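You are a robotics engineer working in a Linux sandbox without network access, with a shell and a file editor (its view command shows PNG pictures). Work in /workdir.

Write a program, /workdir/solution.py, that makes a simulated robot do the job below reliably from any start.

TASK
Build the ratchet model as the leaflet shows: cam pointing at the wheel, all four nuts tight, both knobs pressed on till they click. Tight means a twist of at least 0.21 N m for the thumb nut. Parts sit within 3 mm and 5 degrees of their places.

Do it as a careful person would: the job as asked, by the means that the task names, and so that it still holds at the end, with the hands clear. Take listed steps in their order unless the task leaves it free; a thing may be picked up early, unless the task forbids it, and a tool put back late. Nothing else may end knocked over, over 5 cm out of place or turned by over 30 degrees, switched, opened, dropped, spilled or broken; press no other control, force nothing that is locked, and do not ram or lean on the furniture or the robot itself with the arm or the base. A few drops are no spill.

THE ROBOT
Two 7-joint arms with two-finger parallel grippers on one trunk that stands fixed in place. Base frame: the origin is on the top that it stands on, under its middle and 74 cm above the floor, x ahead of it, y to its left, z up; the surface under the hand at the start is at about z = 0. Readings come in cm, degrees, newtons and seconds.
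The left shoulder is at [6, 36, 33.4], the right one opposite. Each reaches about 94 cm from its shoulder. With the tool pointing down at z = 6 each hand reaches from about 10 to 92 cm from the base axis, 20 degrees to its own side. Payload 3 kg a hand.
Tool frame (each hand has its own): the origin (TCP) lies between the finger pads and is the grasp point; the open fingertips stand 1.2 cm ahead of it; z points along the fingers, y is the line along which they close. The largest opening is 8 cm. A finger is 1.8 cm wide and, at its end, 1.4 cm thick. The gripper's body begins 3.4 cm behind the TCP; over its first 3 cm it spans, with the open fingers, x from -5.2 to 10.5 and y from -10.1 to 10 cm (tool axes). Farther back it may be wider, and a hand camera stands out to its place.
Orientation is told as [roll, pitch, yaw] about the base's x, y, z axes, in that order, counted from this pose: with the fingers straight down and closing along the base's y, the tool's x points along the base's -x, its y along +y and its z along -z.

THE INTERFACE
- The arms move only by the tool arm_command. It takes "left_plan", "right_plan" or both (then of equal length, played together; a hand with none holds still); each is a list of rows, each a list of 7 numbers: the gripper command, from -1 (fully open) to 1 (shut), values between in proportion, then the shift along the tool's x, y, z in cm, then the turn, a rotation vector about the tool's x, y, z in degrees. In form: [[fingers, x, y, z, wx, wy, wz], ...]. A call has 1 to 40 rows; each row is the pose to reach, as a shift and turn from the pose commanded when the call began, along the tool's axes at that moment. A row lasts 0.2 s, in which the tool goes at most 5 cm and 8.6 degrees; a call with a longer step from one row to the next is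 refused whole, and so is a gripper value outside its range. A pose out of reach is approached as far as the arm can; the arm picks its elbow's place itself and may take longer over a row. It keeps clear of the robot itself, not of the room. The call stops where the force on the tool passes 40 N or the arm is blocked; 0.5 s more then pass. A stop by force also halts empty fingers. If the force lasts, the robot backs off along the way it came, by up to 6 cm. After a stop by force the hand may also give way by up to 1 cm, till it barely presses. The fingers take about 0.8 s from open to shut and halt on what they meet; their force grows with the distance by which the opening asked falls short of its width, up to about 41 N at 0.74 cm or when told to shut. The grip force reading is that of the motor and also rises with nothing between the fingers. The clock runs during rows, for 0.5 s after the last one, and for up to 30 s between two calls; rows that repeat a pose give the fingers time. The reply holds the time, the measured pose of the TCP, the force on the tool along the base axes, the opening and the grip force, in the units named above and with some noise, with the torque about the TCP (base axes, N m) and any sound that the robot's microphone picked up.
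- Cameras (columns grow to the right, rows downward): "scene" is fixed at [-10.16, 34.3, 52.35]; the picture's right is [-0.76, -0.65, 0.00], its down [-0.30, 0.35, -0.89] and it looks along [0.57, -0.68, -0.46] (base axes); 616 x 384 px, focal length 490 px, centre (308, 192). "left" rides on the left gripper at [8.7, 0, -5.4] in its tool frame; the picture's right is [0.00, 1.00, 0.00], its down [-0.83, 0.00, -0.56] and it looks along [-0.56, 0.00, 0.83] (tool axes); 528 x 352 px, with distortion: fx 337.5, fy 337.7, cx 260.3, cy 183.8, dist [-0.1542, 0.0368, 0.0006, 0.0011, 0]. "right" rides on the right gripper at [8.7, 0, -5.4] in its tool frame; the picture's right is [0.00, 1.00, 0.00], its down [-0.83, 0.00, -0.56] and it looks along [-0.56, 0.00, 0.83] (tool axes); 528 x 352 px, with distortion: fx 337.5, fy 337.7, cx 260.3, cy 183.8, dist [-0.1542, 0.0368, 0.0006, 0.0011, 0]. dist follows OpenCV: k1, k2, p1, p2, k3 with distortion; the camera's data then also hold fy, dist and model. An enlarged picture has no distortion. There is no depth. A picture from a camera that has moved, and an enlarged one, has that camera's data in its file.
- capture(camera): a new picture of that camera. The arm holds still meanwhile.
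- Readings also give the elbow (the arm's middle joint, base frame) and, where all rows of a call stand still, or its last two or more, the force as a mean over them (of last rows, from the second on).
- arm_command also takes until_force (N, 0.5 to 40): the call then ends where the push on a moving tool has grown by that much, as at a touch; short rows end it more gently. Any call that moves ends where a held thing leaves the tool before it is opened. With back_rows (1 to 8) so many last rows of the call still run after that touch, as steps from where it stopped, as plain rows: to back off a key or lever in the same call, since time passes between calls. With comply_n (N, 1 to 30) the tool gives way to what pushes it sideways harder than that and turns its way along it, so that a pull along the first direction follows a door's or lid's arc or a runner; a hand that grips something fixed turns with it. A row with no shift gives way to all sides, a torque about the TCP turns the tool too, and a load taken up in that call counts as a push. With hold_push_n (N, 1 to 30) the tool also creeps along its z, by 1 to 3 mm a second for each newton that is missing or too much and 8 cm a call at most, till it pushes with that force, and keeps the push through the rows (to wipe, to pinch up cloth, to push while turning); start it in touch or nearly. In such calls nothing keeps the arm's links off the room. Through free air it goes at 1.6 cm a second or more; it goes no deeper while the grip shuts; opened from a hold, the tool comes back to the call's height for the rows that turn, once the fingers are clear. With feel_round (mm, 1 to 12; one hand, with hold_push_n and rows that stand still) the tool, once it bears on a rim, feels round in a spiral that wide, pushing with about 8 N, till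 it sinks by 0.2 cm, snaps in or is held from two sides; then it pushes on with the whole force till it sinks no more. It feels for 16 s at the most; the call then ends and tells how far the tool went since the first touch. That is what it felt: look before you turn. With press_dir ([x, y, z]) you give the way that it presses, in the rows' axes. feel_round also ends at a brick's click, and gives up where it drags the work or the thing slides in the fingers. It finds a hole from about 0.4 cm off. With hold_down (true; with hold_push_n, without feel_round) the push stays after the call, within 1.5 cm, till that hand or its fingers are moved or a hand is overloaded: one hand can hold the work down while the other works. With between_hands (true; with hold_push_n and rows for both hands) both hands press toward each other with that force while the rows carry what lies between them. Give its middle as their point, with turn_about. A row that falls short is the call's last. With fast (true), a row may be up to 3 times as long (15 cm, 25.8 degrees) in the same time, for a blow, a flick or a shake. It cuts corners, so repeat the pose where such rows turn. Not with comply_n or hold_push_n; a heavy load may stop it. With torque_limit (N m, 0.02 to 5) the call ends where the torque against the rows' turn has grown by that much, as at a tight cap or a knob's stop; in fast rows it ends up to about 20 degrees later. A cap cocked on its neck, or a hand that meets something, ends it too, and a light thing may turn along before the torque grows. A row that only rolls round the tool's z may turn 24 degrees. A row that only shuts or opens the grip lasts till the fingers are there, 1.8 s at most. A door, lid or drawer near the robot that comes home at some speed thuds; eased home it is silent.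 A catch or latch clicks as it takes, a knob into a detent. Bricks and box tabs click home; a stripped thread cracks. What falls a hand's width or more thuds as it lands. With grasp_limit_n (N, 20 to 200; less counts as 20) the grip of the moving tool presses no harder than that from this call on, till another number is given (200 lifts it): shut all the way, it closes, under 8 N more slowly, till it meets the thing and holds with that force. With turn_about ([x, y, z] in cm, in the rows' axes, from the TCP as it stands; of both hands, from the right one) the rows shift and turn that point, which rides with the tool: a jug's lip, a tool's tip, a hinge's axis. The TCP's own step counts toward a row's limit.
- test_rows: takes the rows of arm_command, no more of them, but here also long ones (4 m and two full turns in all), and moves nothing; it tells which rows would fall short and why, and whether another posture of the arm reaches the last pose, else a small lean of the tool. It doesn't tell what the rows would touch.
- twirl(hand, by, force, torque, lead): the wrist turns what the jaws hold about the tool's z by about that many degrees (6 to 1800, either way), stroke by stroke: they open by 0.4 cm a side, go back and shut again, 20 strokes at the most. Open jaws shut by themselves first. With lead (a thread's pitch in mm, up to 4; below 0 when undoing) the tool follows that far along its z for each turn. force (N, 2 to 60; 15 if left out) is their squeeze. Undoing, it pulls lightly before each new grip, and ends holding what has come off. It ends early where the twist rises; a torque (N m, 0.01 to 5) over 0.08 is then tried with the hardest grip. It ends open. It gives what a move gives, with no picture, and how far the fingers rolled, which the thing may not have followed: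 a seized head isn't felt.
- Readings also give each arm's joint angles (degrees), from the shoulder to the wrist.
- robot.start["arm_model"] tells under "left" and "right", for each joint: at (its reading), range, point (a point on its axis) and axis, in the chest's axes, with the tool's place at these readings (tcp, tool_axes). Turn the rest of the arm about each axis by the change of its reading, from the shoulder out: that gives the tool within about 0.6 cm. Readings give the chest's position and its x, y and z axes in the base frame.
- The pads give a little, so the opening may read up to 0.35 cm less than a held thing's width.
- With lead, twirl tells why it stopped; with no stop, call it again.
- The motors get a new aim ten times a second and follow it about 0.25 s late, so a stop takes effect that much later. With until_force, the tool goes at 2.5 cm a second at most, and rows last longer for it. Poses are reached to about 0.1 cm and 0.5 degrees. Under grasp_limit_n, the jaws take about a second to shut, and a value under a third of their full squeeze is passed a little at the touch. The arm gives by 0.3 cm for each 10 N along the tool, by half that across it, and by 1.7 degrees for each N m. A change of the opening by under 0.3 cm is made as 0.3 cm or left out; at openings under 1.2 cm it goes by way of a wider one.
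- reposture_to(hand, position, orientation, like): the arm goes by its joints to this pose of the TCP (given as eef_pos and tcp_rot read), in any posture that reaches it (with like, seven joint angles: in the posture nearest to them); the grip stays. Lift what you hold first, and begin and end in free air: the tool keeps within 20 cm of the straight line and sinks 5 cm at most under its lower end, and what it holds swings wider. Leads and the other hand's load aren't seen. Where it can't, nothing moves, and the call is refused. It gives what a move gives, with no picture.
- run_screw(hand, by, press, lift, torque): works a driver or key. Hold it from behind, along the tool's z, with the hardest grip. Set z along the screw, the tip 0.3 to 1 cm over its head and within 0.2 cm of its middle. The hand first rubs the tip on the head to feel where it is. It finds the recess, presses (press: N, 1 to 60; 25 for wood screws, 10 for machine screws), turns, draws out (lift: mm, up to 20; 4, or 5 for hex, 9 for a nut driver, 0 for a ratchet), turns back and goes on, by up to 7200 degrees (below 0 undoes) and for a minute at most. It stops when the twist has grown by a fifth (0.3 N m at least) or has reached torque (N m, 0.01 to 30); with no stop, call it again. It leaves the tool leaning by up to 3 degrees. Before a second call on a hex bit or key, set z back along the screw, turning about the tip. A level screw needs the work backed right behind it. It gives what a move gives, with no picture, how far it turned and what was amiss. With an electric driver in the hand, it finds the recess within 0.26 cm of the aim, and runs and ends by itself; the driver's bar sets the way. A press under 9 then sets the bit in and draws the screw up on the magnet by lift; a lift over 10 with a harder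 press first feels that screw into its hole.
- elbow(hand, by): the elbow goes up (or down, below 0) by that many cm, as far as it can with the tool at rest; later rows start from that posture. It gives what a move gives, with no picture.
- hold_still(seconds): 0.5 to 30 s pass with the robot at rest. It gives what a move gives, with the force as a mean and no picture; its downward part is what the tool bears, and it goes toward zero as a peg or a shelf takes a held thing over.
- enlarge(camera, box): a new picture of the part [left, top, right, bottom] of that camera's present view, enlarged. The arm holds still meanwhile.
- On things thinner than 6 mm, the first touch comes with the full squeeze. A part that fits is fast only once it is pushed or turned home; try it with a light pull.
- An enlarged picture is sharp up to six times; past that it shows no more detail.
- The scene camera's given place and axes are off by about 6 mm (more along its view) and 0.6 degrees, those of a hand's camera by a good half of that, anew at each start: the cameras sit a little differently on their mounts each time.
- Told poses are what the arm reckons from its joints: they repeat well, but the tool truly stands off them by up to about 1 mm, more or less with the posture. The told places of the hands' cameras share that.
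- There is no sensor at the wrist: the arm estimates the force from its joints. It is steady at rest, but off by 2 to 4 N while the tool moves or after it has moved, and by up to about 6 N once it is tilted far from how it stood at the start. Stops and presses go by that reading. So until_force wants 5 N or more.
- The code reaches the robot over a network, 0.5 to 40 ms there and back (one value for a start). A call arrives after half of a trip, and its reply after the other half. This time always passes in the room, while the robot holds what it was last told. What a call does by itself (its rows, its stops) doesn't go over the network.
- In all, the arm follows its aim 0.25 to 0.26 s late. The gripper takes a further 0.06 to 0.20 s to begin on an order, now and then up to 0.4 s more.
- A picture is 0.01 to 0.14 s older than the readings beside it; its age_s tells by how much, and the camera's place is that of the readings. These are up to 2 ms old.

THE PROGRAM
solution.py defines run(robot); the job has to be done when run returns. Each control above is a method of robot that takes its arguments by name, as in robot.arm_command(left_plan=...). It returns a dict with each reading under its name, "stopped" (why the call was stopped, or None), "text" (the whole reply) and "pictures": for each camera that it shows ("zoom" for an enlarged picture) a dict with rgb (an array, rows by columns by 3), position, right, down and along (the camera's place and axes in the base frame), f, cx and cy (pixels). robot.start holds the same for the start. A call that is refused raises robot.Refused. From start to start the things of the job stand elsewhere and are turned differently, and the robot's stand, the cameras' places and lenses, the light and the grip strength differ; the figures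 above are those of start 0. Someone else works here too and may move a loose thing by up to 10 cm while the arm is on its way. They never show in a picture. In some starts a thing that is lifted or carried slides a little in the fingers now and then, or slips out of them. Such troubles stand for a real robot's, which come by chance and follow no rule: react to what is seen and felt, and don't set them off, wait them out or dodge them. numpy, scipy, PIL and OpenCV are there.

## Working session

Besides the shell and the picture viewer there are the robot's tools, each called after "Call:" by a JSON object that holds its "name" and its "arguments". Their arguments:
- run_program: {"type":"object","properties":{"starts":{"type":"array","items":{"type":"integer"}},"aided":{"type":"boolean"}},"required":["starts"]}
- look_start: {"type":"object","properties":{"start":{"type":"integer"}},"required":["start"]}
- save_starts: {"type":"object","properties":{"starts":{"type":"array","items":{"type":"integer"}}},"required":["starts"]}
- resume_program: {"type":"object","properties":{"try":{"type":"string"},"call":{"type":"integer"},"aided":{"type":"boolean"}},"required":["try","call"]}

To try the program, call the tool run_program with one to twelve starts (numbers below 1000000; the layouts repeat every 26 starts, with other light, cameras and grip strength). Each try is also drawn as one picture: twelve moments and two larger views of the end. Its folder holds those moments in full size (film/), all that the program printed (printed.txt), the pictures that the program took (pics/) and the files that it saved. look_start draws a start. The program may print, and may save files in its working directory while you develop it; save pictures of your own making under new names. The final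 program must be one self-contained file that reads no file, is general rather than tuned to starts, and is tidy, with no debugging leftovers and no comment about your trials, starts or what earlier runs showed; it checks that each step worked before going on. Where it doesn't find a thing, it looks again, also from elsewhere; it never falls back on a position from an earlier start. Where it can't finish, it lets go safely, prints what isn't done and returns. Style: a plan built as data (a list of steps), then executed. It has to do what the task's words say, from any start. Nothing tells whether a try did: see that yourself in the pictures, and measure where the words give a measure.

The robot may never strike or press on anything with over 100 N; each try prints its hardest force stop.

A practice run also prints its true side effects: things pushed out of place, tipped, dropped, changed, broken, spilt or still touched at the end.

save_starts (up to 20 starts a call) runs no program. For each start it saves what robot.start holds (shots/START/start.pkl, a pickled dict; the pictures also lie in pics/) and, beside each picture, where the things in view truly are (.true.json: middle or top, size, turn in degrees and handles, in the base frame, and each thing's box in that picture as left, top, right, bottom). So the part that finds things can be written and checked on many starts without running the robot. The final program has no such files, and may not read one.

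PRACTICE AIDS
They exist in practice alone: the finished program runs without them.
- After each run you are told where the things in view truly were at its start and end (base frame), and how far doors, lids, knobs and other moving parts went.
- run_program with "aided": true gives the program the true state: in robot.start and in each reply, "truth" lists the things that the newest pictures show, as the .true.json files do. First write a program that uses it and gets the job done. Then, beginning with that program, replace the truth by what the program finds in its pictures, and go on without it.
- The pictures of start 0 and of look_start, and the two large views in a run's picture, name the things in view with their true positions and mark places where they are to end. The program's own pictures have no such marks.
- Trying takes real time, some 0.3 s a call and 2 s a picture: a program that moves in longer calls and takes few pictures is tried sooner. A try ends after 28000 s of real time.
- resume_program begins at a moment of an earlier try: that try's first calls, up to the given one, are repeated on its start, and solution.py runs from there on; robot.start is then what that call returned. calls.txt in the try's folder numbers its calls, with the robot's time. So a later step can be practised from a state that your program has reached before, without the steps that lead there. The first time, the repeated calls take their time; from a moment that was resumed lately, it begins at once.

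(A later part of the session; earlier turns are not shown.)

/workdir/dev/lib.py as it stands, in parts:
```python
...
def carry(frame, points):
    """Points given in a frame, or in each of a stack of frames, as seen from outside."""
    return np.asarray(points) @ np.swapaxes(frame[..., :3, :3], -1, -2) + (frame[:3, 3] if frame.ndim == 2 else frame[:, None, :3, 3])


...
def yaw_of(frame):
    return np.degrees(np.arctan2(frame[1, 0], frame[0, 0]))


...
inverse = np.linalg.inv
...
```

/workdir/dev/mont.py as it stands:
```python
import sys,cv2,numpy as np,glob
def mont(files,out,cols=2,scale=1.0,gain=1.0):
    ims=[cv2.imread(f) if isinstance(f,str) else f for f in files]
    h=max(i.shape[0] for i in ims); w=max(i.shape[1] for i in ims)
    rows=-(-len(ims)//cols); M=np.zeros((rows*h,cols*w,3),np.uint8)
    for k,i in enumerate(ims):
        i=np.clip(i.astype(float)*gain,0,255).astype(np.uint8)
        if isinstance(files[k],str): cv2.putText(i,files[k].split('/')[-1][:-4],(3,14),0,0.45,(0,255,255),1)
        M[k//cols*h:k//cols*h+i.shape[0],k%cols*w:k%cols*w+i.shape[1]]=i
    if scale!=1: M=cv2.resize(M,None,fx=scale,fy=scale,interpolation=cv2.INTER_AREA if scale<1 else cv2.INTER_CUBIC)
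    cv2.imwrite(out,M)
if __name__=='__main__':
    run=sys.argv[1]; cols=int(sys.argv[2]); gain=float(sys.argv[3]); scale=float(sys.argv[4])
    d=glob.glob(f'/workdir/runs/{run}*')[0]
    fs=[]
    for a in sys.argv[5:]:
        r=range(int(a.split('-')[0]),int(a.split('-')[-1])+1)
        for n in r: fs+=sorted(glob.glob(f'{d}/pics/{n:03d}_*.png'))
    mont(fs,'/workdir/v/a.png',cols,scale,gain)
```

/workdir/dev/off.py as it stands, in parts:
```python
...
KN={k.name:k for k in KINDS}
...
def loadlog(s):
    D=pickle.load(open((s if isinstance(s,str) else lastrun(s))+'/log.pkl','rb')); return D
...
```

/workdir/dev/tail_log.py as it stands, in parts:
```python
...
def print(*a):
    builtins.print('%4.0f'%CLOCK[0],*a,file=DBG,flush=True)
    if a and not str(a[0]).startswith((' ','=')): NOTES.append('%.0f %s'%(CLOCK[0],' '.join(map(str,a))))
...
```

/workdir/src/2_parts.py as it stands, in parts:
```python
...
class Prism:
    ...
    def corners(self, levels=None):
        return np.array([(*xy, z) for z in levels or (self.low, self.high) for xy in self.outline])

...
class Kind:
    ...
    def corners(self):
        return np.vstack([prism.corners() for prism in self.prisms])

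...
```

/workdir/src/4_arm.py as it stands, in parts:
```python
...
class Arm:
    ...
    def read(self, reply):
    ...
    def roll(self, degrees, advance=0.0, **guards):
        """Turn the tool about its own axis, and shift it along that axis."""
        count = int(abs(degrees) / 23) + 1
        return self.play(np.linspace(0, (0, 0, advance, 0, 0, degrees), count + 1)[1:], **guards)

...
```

```bash
cd /workdir/runs; awk -F'[ :]+' '1' 063_start6/calls.txt | grep -E " (90[5-9]|91[01])[. ]" | cut -c1-260 | head -8; grep -B3 "hover thumb nut \[ 28.65" 063_start6/dbg.txt | cut -c1-150; ls 063_start6 063_start6/pics | head -20 | tr '\n' ' '; grep -B12 -A3 "does not go onto" 063_start8/dbg.txt | cut -c1-150;  grep -B9 -A1 "sit well" 063_start7/dbg.txt | cut -c1-150
```

```text
723 905.7 s hold_still
724 905.7 s enlarge
725 906.9 s arm_command
726 910.4 s arm_command
727 911.2 s arm_command
 897    nut home [-0.03 -0.    0.02]
 898 == step 18 put the thumb nut on stud 2
 898   take thumb nut right lean 0 lift [ 0.   0.  10.5] cost 31/48 
 906    175 hover thumb nut [ 28.65 -46.34  -0.   -11.9 ] d [ -0.15  -0.01  -0.   -11.81] 0.98/1.00 T [28.6, -46.3, 0.8] -105.0 t0
063_start6: calls.txt ckpt.pkl dbg.txt film film.png log.pkl pics printed.txt solution.py survey.pkl  063_start6/pics: 000_left.json 000_left.png 000_right.json 000_right.png 000_scene.json 000_scene.png 011_zoom.json 1183   take cover right lean 0 lift [ 0.   0.  10.5] cost 18/22 
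1188    155 hover cover [ 41.01  14.5    0.   -94.42] d [-0.14  0.09  0.   -0.1 ] 0.77/1.00 T [41.2, 14.5, 1.2] -94.0 t0
1193    156 grasp cover [ 41.02  14.48  -0.02 -94.33] d [ 0.   -0.02 -0.02  0.08] 0.76/0.42 T [41.2, 14.5, 1.2] -94.0 t0
1197    width 0.97 40.9
1202    157 hold cover [ 32.92  -9.78  10.48 -86.63] d [0.02 0.1  0.04 0.09] 0.94/0.41 T [33.1, -9.8, 11.6] -87.0 t0
1202    158 base base [ 32.88  -9.82  -0.05 -86.45] d [-0.05 -0.04 -0.07 -0.02] 1.00/0.80 T [32.9, -9.8, 3.7] -86.0 t0
1204    159 hold cover [ 32.86  -9.82   8.27 -86.32] d [ 0.02 -0.   -0.01  0.21] 0.92/0.41 T [33.0, -9.8, 9.4] -87.0 t0
1204    160 base base [ 32.88  -9.82  -0.05 -86.42] d [ 0.   -0.   -0.    0.04] 1.00/0.81 T [32.9, -9.8, 3.7] -86.0 t0
1206    down 1.93 [ 1.3 -1.   0.2]
1208    down 1.64 [ 0.  -1.1  0.8]
1209    down 1.67 [ 0.3 -1.1  1.8]
1210    down 1.63 [ 0.2 -3.   2. ]
1210 put the cover on the spacers: the cover does not go onto its post
1230    161 findbase base [ 32.88  -9.82   0.06 -86.47] d [-0.    0.    0.11 -0.05] 0.93/0.31 T [32.9, -9.8, 3.7] -86.0 t0
1234    162 identify cover [ 41.1   14.65   0.02 -94.74] d [   0.01   -0.07    0.02 -174.74] 0.94/0.68 T [41.3, 14.7, 1.2] -95.0 t0
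1234   take cover right lean 0 lift [ 0.   0.  10.5] cost 21/24 
 251    REF [  78.   -2.  -18. -149.   79.  184.  -52.] -> [ 116.  -17.  -59. -160.  114.  194.  -77.] [ 30.3 -13.   15.2] guard 17.9>4.6 w 1.13
 255    70 hold cam [ 30.29 -13.08  10.54 -91.52] d [-0.03 -0.07  0.03 -0.57] 0.99/0.69 T [30.4, -12.5, 13.3] -91.0 t0
 255    71 base base [ 30.44  -9.99   0.05 -91.1 ] d [ 0.08 -0.03  0.04  0.12] 1.00/0.44 T [30.5, -10.0, 3.7] -91.0 t0
 258    72 hold cam [ 30.34 -12.98   4.59 -87.11] d [-0.01 -0.02  0.01  4.07] 0.98/0.72 T [30.5, -12.4, 7.4] -91.0 t0
 258    73 base base [ 30.36 -10.03   0.01 -91.2 ] d [-0.08 -0.04 -0.04 -0.1 ] 0.82/0.55 T [30.5, -10.0, 3.7] -91.0 t0
 263    down 0.03 [0.5 0.  1.4]
 267    74 base base [ 30.44 -10.01   0.03 -91.14] d [0.08 0.01 0.02 0.06] 1.00/0.55 T [30.5, -10.0, 3.7] -91.0 t0
 267    75 placed cam [ 30.4  -12.98   1.64 -94.69] d [ 0.02  0.04  0.   -3.55] 0.97/1.00 T [30.5, -12.5, 4.5] -95.0 t0
 267    placed [-0.04  0.02  0.   -3.55]
 267 put the cam between the pawls, pointing at the wheel: the cam does not sit well
 274    76 findbase base [ 30.46 -10.02   0.1  -91.24] d [ 0.02 -0.    0.06 -0.1 ] 1.00/0.34 T [30.5, -10.0, 3.7] -91.0 t0
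```

```bash
cd /workdir/dev && export OMP_NUM_THREADS=1 OPENBLAS_NUM_THREADS=1 && cat > _a.py <<'EOF'
from off import *
for s,i in ((6,175),(20,204)):
    L=loadlog(f'/workdir/runs/063_start{s}')['log']; l=L[i]; T=l['views'][0]['tool'].copy(); m=l['matches'][0][1]
    print(s,'tool',T[:3,3],'yaw',yaw_of(T),'joints',l['views'][0]['joints'].round())
    T[:3,3]=m[:3,3]+(0,0,1.55)
    for n,f in l['things']:
        for k,p in enumerate(KN[n].prisms):
            c=p.corners(); c=np.vstack([np.linspace(a,b,40) for a,b in zip(c,np.roll(c,1,0))]) if not p.radius else c
            P=carry(inverse(T),carry(f,c)); P=P[(P[:,2]<-2.4)&(P[:,0]>-6)&(P[:,0]<11.5)&(abs(P[:,1])<11)]
            if len(P) and p.high>p.low: 
                j=np.argmin(np.hypot(P[:,1],P[:,0]-(P[:,0]>4)*8)); print('  ',n,k,'x %.1f..%.1f y %.1f..%.1f top %.1f'%(P[:,0].min(),P[:,0].max(),P[:,1].min(),P[:,1].max(),P[:,2].min()),P[j])
EOF
python3 _a.py; grep -A3 "take thumb nut right lean 0 lift \[ 0.   0.  10.5\] cost 29/43" ../runs/063_start20/dbg.txt | cut -c1-100; python3 - <<'EOF'
import json
print(open('/workdir/runs/063_start6/calls.txt').read().split('\n')[0][:200])
EOF
```

```text
6 tool [ 28.81 -46.3   12.07] yaw 134.9 joints [ -86.    9.   68. -153.  160.  205.  -90.]
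   base 11 x 3.6..4.4 y 4.5..5.3 top -5.8 [ 3.73  4.57 -5.79]
   spacer 0 x 3.1..4.9 y 4.0..5.8 top -3.9 [ 3.41  4.22 -3.85]
   cover 0 x -4.9..11.1 y 3.0..11.0 top -4.2 [ 4.46  3.44 -4.19]
20 tool [ 46.88 -42.71  12.01] yaw 152.2 joints [ -23.    3.   14. -154.   -2.  156.   65.]
   base 11 x 5.0..5.8 y -5.9..-5.1 top -5.7 [ 5.6  -5.17 -5.69]
   cover 0 x 0.3..11.2 y -10.7..-3.7 top -4.1 [ 5.34 -3.91 -4.08]
   spacer 0 x 4.5..6.3 y -6.4..-4.6 top -3.7 [ 5.83 -4.75 -3.75]
 830   take thumb nut right lean 0 lift [ 0.   0.  10.5] cost 29/43 
 836    204 hover thumb nut [ 46.83 -42.71  -0.    -8.89] d [ -0.    -0.    -0.   -11.07] 0.97/1.00 
 841 put the thumb nut on stud 1: the thumb nut is not where it was
 861    205 inspect thumb nut [ 46.84 -42.74  -0.02 -14.  ] d [ -0.08  -0.03  -2.02 -14.  ] 0.91/1.0
1 1.2 s arm_command
```

```bash
cd /workdir/runs; awk '/== step 4/{f=1} /== step 5/{f=0} f' 063_start8/dbg.txt | grep -v "REF\|SOUND" | cut -c1-158 | head -60
```

```text
 148 == step 4 put the green pawl on its pin
 148   take green pawl right lean 0 lift [ 0.   0.  10.5] cost 21/16 
 152    54 hover green pawl [  17.36   -1.65   -0.01 -165.21] d [-0.09  0.01 -0.01 -0.32] 0.98/1.00 T [19.6, -1.1, 1.1] -166.0 t0
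 158    55 grasp green pawl [  17.37   -1.63   -0.06 -167.4 ] d [ 0.01  0.02 -0.05 -2.19] 0.94/0.70 T [19.6, -1.1, 1.1] -166.0 t0
 161    width 1.9 40.7
 162    STOP stopped in row 4 (right hand): the held thing left the tool; the commanded pose is now the measured one
 162    STOP stopped in row 4 (right hand): the held thing left the tool; the commanded pose is now the measured one
 162 put the green pawl on its pin: the green pawl slipped out of the fingers
 182    56 inspect green pawl [  16.83   -3.46    1.05 -148.86] d [  -2.53   -0.17   -0.95 -148.86] 0.90/1.00 T [19.3, -3.2, 0.8] -149.0 t90
 182   take green pawl right lean 0 lift [ 0.   0.  10.5] cost 22/21 ROUGH
 217    57 hover green pawl [  16.79   -3.5     1.   -149.06] d [-0.05 -0.04 -0.04 -0.2 ] 0.88/0.93 T [19.3, -3.2, 0.8] -149.0 t90
 224    width 2.12 41.1
 264    58 inspect green pawl [ 15.14 -14.44   0.96 177.23] d [ -2.3   -0.92  -1.04 177.23] 0.87/1.00 T [17.3, -13.4, 0.8] 177.0 t90
 264   take green pawl right lean -25 lift [ 0.   0.  10.5] cost 55/31 ROUGH
 286    59 hover green pawl [ 15.12 -14.48   0.96 177.77] d [-0.02 -0.04 -0.    0.54] 0.90/1.00 T [17.3, -13.4, 0.8] 177.0 t90
 294    width 6.2 40.2
 330    60 inspect green pawl [ 19.24 -12.73   2.19  16.42] d [ 2.16  0.63  0.19 16.42] 0.92/1.00 T [17.1, -13.3, 1.1] 17.0 t180
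 330   take green pawl right lean -27 lift [ 0.   0.  10.5] cost 49/50 ROUGH
 355    61 hover green pawl [ 19.17 -12.65   2.18  16.71] d [-0.07  0.08 -0.01  0.3 ] 0.80/1.00 T [17.1, -13.3, 1.1] 17.0 t180
 363    width 6.31 41.2
 405    62 inspect green pawl [  14.81  -13.44    1.02 -165.32] d [  -2.43    0.55   -0.98 -165.32] 0.88/1.00 T [17.2, -13.9, 0.8] -165.0 t90
 405   take green pawl right lean -19 lift [ 0.   0.  10.5] cost 125/42 ROUGH
 428    63 hover green pawl [  14.77  -13.44    0.99 -165.51] d [-0.04  0.   -0.03 -0.18] 0.89/1.00 T [17.2, -13.9, 0.8] -165.0 t90
 435    width 6.2 40.2
 436    STOP stopped in row 3 (right hand): the held thing left the tool; the commanded pose is now the measured one
 436    STOP stopped in row 3 (right hand): the held thing left the tool; the commanded pose is now the measured one
 436 put the green pawl on its pin: the green pawl slipped out of the fingers
 462    64 inspect green pawl [  15.67  -13.27    1.02 -166.01] d [  -2.44    0.4    -0.98 -166.01] 0.90/1.00 T [18.0, -13.8, 0.8] -166.0 t90
 462   take green pawl right lean -14 lift [ 0.   0.  10.5] cost 99/41 ROUGH
 485    65 hover green pawl [  15.62  -13.25    0.99 -166.22] d [-0.04  0.02 -0.02 -0.21] 0.89/1.00 T [18.0, -13.8, 0.8] -166.0 t90
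 493    width 6.04 40.3
 494    STOP stopped in row 2 (right hand): the held thing left the tool; the commanded pose is now the measured one
 494    STOP stopped in row 2 (right hand): the held thing left the tool; the commanded pose is now the measured one
 494 put the green pawl on its pin: the green pawl slipped out of the fingers
 519    66 inspect green pawl [  16.5   -12.93    1.01 -164.93] d [  -2.45    0.61   -0.99 -164.93] 0.88/1.00 T [18.9, -13.4, 0.8] -165.0 t90
 519   take green pawl right lean -15 lift [ 0.   0.  10.5] cost 96/44 ROUGH
 542    67 hover green pawl [  16.51  -12.9     0.99 -165.1 ] d [ 0.01  0.03 -0.02 -0.17] 0.91/1.00 T [18.9, -13.4, 0.8] -165.0 t90
 549    width 6.02 39.6
 550    STOP stopped in row 2 (right hand): the held thing left the tool; the commanded pose is now the measured one
 550    STOP stopped in row 2 (right hand): the held thing left the tool; the commanded pose is now the measured one
 550 put the green pawl on its pin: the green pawl slipped out of the fingers
 574    68 inspect green pawl [  18.21  -12.44    1.04 -164.34] d [  -2.45    0.54   -0.96 -164.34] 0.89/1.00 T [20.6, -12.9, 0.8] -164.0 t90
 574   take green pawl right lean 1 lift [ 0.   0.  10.5] cost 33/22 ROUGH
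 611    69 hover green pawl [  18.25  -12.41    1.02 -164.33] d [ 0.04  0.03 -0.01  0.01] 0.86/0.95 T [20.6, -12.9, 0.8] -164.0 t90
 619    width 2.18 40.9
 654    70 inspect green pawl [  16.9   -12.84    1.   -157.98] d [  -2.6     0.45   -1.   -157.98] 0.88/1.00 T [19.3, -13.0, 0.8] -158.0 t90
 654   take green pawl right lean -18 lift [ 0.   0.  10.5] cost 89/46 ROUGH
 676    71 hover green pawl [  16.88  -12.84    0.97 -157.98] d [-0.02  0.   -0.03 -0.  ] 0.90/1.00 T [19.3, -13.0, 0.8] -158.0 t90
 684    width 6.14 40.1
 690    STOP stopped (right hand): the held thing left the tool; the commanded pose is now the measured one
 690    STOP stopped (right hand): the held thing left the tool; the commanded pose is now the measured one
 690 put the green pawl on its pin: the green pawl slipped out of the fingers
 710    72 inspect green pawl [ 31.73 -11.67   1.6   44.41] d [ 1.5   1.64 -0.4  44.41] 0.93/1.00 T [30.2, -13.1, 2.7] 43.0 t0
 710   take green pawl right lean 3 lift [ 0.   0.  10.5] cost 45/19 ROUGH
 746    73 hover green pawl [ 31.72 -11.67   1.59  44.39] d [-0.01 -0.01 -0.01 -0.02] 0.89/1.00 T [30.2, -13.1, 2.7] 43.0 t0
 753    width 1.5 41.4
 797    74 inspect green pawl [ 19.01 -14.97  -0.06 -37.86] d [  1.75  -1.41  -2.06 -37.86] 0.94/1.00 T [17.3, -13.6, 1.1] -39.0 t0
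 797   take green pawl right lean 0 lift [ 4.74 -3.68 10.5 ] cost 38/37 
 818    75 hover green pawl [ 18.97 -14.88  -0.   -38.  ] d [-0.04  0.09 -0.   -0.14] 0.99/0.41 T [17.3, -13.6, 1.1] -39.0 t0
 823    76 grasp green pawl [ 18.93 -14.94  -0.03 -37.88] d [-0.03 -0.07 -0.03  0.12] 0.94/1.00 T [17.3, -13.6, 1.1] -39.0 t0
```

```bash
cd /workdir; wc -l src/*; cat src/1_basics.py src/2_parts.py
```

```text
   114 src/1_basics.py
   177 src/2_parts.py
    75 src/3_room.py
   377 src/4_arm.py
   151 src/5_views.py
   232 src/6_fitting.py
   115 src/6_fitting_b.py
   291 src/7_scene.py
   348 src/8_planner.py
   606 src/9_job.py
  2486 total
"""Build the ratchet model as its leaflet shows.

The hand cameras survey the table and measure every part against its drawing; the arms move on paths
checked against what was seen.  The job itself is the list PLAN near the end of the file.
Lengths are in cm, angles in degrees, forces in N; a pose is a 4 x 4 matrix in the base frame.
"""
import itertools
from contextlib import suppress
from dataclasses import dataclass
from functools import cache, cached_property, lru_cache

import cv2
import numpy as np
from scipy import ndimage
from scipy.spatial.transform import Rotation


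class Trouble(Exception):
    """Something did not go as planned; the step may be tried again."""


class Refusal(Trouble):
    """The arm cannot make a move."""


class Astray(Trouble):
    """A thing is not where it was thought to be."""

    def __init__(self, thing, words="is not where it was"):
        super().__init__(f"the {thing.kind.name} {words}")
        self.thing = thing


class Slipped(Astray):
    def __init__(self, thing):
        super().__init__(thing, "slipped out of the fingers")


# ---------------------------------------------------------------- poses

def pose(place=(0, 0, 0), axes=np.eye(3)):
    """A pose, or a stack of them, from places and axes."""
    result = np.zeros(np.broadcast_shapes(np.shape(place)[:-1], np.shape(axes)[:-2]) + (4, 4))
    result[..., :3, :3], result[..., :3, 3], result[..., 3, 3] = axes, place, 1
    return result


def turn(axis, degrees):
    return Rotation.from_euler(axis, degrees, degrees=True).as_matrix()


def upright(x, y, z=0.0, yaw=0.0):
    return pose((x, y, z), turn("z", yaw))


def screw(vector):
    """The pose made of a shift and a rotation vector."""
    return pose(vector[:3], Rotation.from_rotvec(vector[3:], degrees=True).as_matrix())


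def unscrew(frame):
    return np.r_[frame[:3, 3], Rotation.from_matrix(frame[:3, :3]).as_rotvec(degrees=True)]


def raised(frame, height):
    return pose((0, 0, height)) @ frame


def carry(frame, points):
    """Points given in a frame, or in each of a stack of frames, as seen from outside."""
    return np.asarray(points) @ np.swapaxes(frame[..., :3, :3], -1, -2) + (frame[:3, 3] if frame.ndim == 2 else frame[:, None, :3, 3])


def lowest(frame, points):
    """The height of the lowest of some points that are given in a frame, or in each of a stack of frames."""
    return (frame[..., 2, :3] @ points.T).min(-1) + frame[..., 2, 3]


def yaw_of(frame):
    return np.degrees(np.arctan2(frame[1, 0], frame[0, 0]))


def levelled(frame):
    return upright(*frame[:3, 3], yaw_of(frame))


def tilt_of(frame):
    return np.degrees(np.arccos(np.clip(frame[..., 2, 2], -1, 1)))


def wrapped(degrees):
    return (degrees + 180) % 360 - 180


def length(vectors):
    return np.linalg.norm(vectors, axis=-1)


def apart(a, b):
    """How far two poses lie from each other on the table."""
    return length(a[:2, 3] - b[:2, 3])


def first(items):
    return next(iter(items), None)


def in_pieces(function, items, size):
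    """Apply a function that gives a number for each item to a long array, a piece at a time to save memory."""
    return np.concatenate([np.zeros(0)] + [function(items[start:start + size]) for start in range(0, len(items), size)])


inverse = np.linalg.inv
FINGERS_DOWN = np.diag([-1.0, 1.0, -1.0])


# ---------------------------------------------------------------- the drawings of the parts

@dataclass(frozen=True, eq=False)
class Prism:
    """An upright convex prism.  With low == high it is a flat figure, such as the rim of a bore."""
    outline: np.ndarray
    low: float
    high: float
    radius: float = 0.0    # of a cylinder
    chamfer: float = 0.0   # round a cylinder's top
    shade: tuple = (0, 0, 0)    # how its red, green and blue differ from what is round it, if that is known
    drawn: bool = True     # whether its edges are looked for in pictures
    own: bool = True       # whether it has the part's own colour
    clear: bool = False

    def corners(self, levels=None):
        return np.array([(*xy, z) for z in levels or (self.low, self.high) for xy in self.outline])

    @cached_property
    def faces(self):
        """The outward normals of the faces and their distances from the origin."""
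        sides = np.roll(self.outline, -1, axis=0) - self.outline
        normals = np.c_[sides[:, 1], -sides[:, 0], 0 * sides[:, 0]] / length(sides)[:, None]
        limits = (normals[:, :2] * self.outline).sum(1)
        return np.vstack([normals, (0, 0, 1), (0, 0, -1)]), np.r_[limits, self.high, -self.low]


def disc(radius, low, high, x=0.0, y=0.0, **looks):
    angles = np.linspace(0, 2 * np.pi, 20, endpoint=False)
    return Prism(np.c_[x + radius * np.cos(angles), y + radius * np.sin(angles)], low, high, radius, **looks)


def brick(half_x, half_y, low, high, x=0.0, y=0.0, **looks):
    return Prism(np.array([(1, 1), (-1, 1), (-1, -1), (1, -1)]) * (half_x, half_y) + (x, y), low, high, **looks)


def plate(corners, low, high, **looks):
    return Prism(cv2.convexHull(np.float32(corners))[:, 0].astype(float), low, high, **looks)


DARKER, YELLOWER, GOLDEN = (-0.58, -0.58, -0.58), (0, 2.2, -2.0), (1.2, 0.6, -1.8)


def bore(radius, height, x=0.0, y=0.0):
    return disc(radius, height, height, x, y, shade=DARKER, own=False)


@dataclass(frozen=True, eq=False)
class Kind:
    """A kind of part, drawn upright with the origin under its main axis."""
    name: str
    colour: str
    prisms: tuple
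    width: float = 0.0      # between the fingers
    tips: float = 0.0       # height of the fingertips over the part's underside
    closing: tuple = ()     # yaws of the tool over the part, best first; none for a round part
    count: int = 1
    spine: tuple = (0,)     # places along its x axis at which it can be pinched
    level: float = 0.0      # height at which the part shows best from above
    sign: tuple = ()        # a colour and the points that have it: tells the part from itself turned round
    falls: tuple = ()       # its sides that may be up after a fall
    reversible: bool = False    # whether it is the same upside down

    @cached_property
    def height(self):
        return max(prism.high for prism in self.prisms)

    @cached_property
    def middle(self):
        corners = np.vstack([prism.outline for prism in self.prisms if prism.own])
        return np.r_[(corners.min(0) + corners.max(0)) / 2, self.level]

    @cached_property
    def reach(self):
        """How far from its axis it has its own colour."""
        return max(length(prism.outline).max() for prism in self.prisms if prism.own)

    @cached_property
    def extent(self):
        return max(length(prism.outline).max() for prism in self.prisms)

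    @cached_property
    def corners(self):
        return np.vstack([prism.corners() for prism in self.prisms])

    @cached_property
    def centre(self):
        return np.r_[self.middle[:2], self.height / 2]

    @cached_property
    def rests(self):
        """The ways in which it can lie, upright first, each as a pose with its centre at the origin."""
        angles = [(np.degrees(np.arctan2(np.hypot(x, y), z)), np.degrees(np.arctan2(y, x))) for x, y, z in ((0, 0, 1), *self.falls)]
        return [pose(axes=turn("y", -tilt) @ turn("z", -yaw)) @ pose(-self.centre) for tilt, yaw in angles]


FACE = 1.6
SIDE, UNDERSIDE = (1, 0, 0), (0, 0, -1)
MAIN_POST, CAM_PIN = (-3.8, 0.0), (3.0, 0.0)
PAWL_PINS = [(4.8, 3.0), (4.8, -3.0)]
BLOCK_PINS = [(x, y) for y in (5.2, -5.2) for x in (1.0, 2.6)]
STUDS = [(9.0, 6.0), (9.0, -6.0), (-9.0, -6.0), (-9.0, 6.0)]


def pawl(name, colour, side):
    lever = [(-0.6, 0.8), (-0.6, -0.8), (-5.0, 0.57), (-5.0, -0.57), (-5.38, 0.15 * side)]
    return Kind(name, colour, (disc(0.98, 0, 2.18), plate(lever, 0, 2.18), bore(0.44, 2.13), bore(0.44, 0)),
                width=2.0, tips=0.7, closing=(0, 180), level=1.2, spine=(0, -2.2, -4.2),
                falls=((0.08, 1, 0), (0.08, -1, 0), UNDERSIDE))


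def post(radius, height, place):
    return disc(radius, FACE, FACE + height, *place, drawn=False, own=False)


BASE = Kind("base", "cream", (
    brick(10.5, 7.5, 0, FACE, drawn=False, own=False), brick(10.1, 7.1, FACE, FACE, shade=YELLOWER),
    post(0.6, 2.8, MAIN_POST), post(0.4, 1.5, CAM_PIN), *(post(0.4, 1.9, pin) for pin in PAWL_PINS),
    *(post(0.3, 1.5, pin) for pin in BLOCK_PINS), *(post(0.4, 5.7, stud) for stud in STUDS)),
    closing=(0,), level=FACE, sign=("green", [(x, y, FACE) for x in np.arange(6.2, 9.6, 0.1) for y in (2.7, 3, 3.3)]))
BUSH = Kind("bush", "bronze", (disc(1.3, 0.05, 0.95), bore(0.63, 0.88), bore(0.63, 0)),
            width=2.6, tips=0.2, level=0.7, falls=(SIDE,), reversible=True)
WHEEL = Kind("wheel", "steel", (
    disc(4.08, 0, 1.2), disc(1.3, 1.2, 2.5), disc(0.8, 2.5, 5.0, chamfer=0.15), disc(3.47, 1.2, 1.2, own=False)),
    width=1.6, tips=3.0, level=1.2)
GREEN_PAWL, RED_PAWL = pawl("green pawl", "green", 1), pawl("red pawl", "red", -1)
CAM = Kind("cam", "yellow", (
    disc(1.29, 0, 2.14), plate([(-0.4, 1.24), (-0.4, -1.24), (-2.33, 0.27), (-2.33, -0.27)], 0, 2.14),
    disc(0.6, 2.14, 5.78, chamfer=0.14, own=False), bore(0.44, 0)),
    width=1.2, tips=3.2, closing=tuple(sorted(range(-165, 181, 15), key=abs)), level=1.2, falls=((0.45, 0.89, 0), (0.45, -0.89, 0)))
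BLOCK = Kind("spring block", "black", (
    brick(1.48, 0.68, 0, 2.18), brick(0.45, 0.38, 0.65, 1.55, y=-1.07, drawn=False, own=False),
    *(bore(0.37, z, x) for x in (0.8, -0.8) for z in (0, 2.18))), width=3.0, tips=1.45, closing=(90, 270), count=2, level=1.2,
    spine=(0, 1, -1), sign=("bronze", [(x, y, 1.5) for x in (-0.2, 0, 0.2) for y in (-1.25, -1.35)]),
    falls=(SIDE, (0, 1, 0), (0, -1, 0)), reversible=True)
SPACER = Kind("spacer", "steel", (disc(0.88, 0, 3.76, chamfer=0.02), bore(0.44, 3.69), bore(0.44, 0)),
              width=1.8, tips=2.0, count=4, level=3.8, falls=(SIDE,), reversible=True)
COVER = Kind("cover", "purple", (
    brick(10.3, 7.3, 0, 0.3, drawn=False, own=False, clear=True), brick(0.5, 2.5, 0.3, 2.3),
    *(disc(radius, 0.3, 0.3, *place, own=False) for radius, place in
      [(1.06, MAIN_POST), (0.86, CAM_PIN)] + [(0.62, stud) for stud in STUDS])),
    width=1.0, tips=0.7, closing=(90, 270), level=1.3)
NUT = Kind("thumb nut", "bronze", (disc(1.39, 0.54, 1.46), disc(0.8, 0, 0.54), bore(0.44, 1.45), bore(0.44, 0)),
           width=2.8, tips=0.35, count=4, level=1.0, falls=(SIDE, UNDERSIDE))
YELLOW_KNOB = Kind("yellow knob", "yellow", (disc(1.27, 0.04, 2.08, chamfer=0.07, shade=GOLDEN), bore(0.63, 0)),
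                   width=2.6, tips=0.6, level=1.1, falls=(SIDE, UNDERSIDE))
PURPLE_KNOB = Kind("purple knob", "purple", (disc(1.97, 0.08, 3.16, chamfer=0.07), bore(0.83, 0)),
                   width=4.0, tips=1.2, level=1.6, falls=(SIDE, UNDERSIDE))
KINDS = (BASE, GREEN_PAWL, RED_PAWL, CAM, YELLOW_KNOB, PURPLE_KNOB, COVER, BUSH, NUT, WHEEL, BLOCK, SPACER)


@dataclass(eq=False)
class Thing:
    kind: Kind
    frame: np.ndarray
    support: float = 0.0       # how well it matched when it was found
    seat: np.ndarray = None    # once built in: its pose on the base
    proud: float = 0.0         # how far over its seat it was felt to stop

    @property
    def centre(self):
        return carry(self.frame, self.kind.centre)

    @property
    def toppled(self):
        return tilt_of(self.frame) > 6

    def clearance(self, points):
        """How far each of some points is from it, counted up to 1 cm."""
        local = carry(inverse(self.frame), points)
        near = (length(local[..., :2]) < self.kind.extent + 1) & (np.abs(local[..., 2] - self.kind.height / 2) < self.kind.height / 2 + 1)
        gaps = np.ones(near.shape)
        for normals, limits in (prism.faces for prism in self.kind.prisms if prism.high > prism.low and near.any()):
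            gaps[near] = np.minimum(gaps[near], (local[near] @ normals.T - limits).max(1))
        return gaps
```

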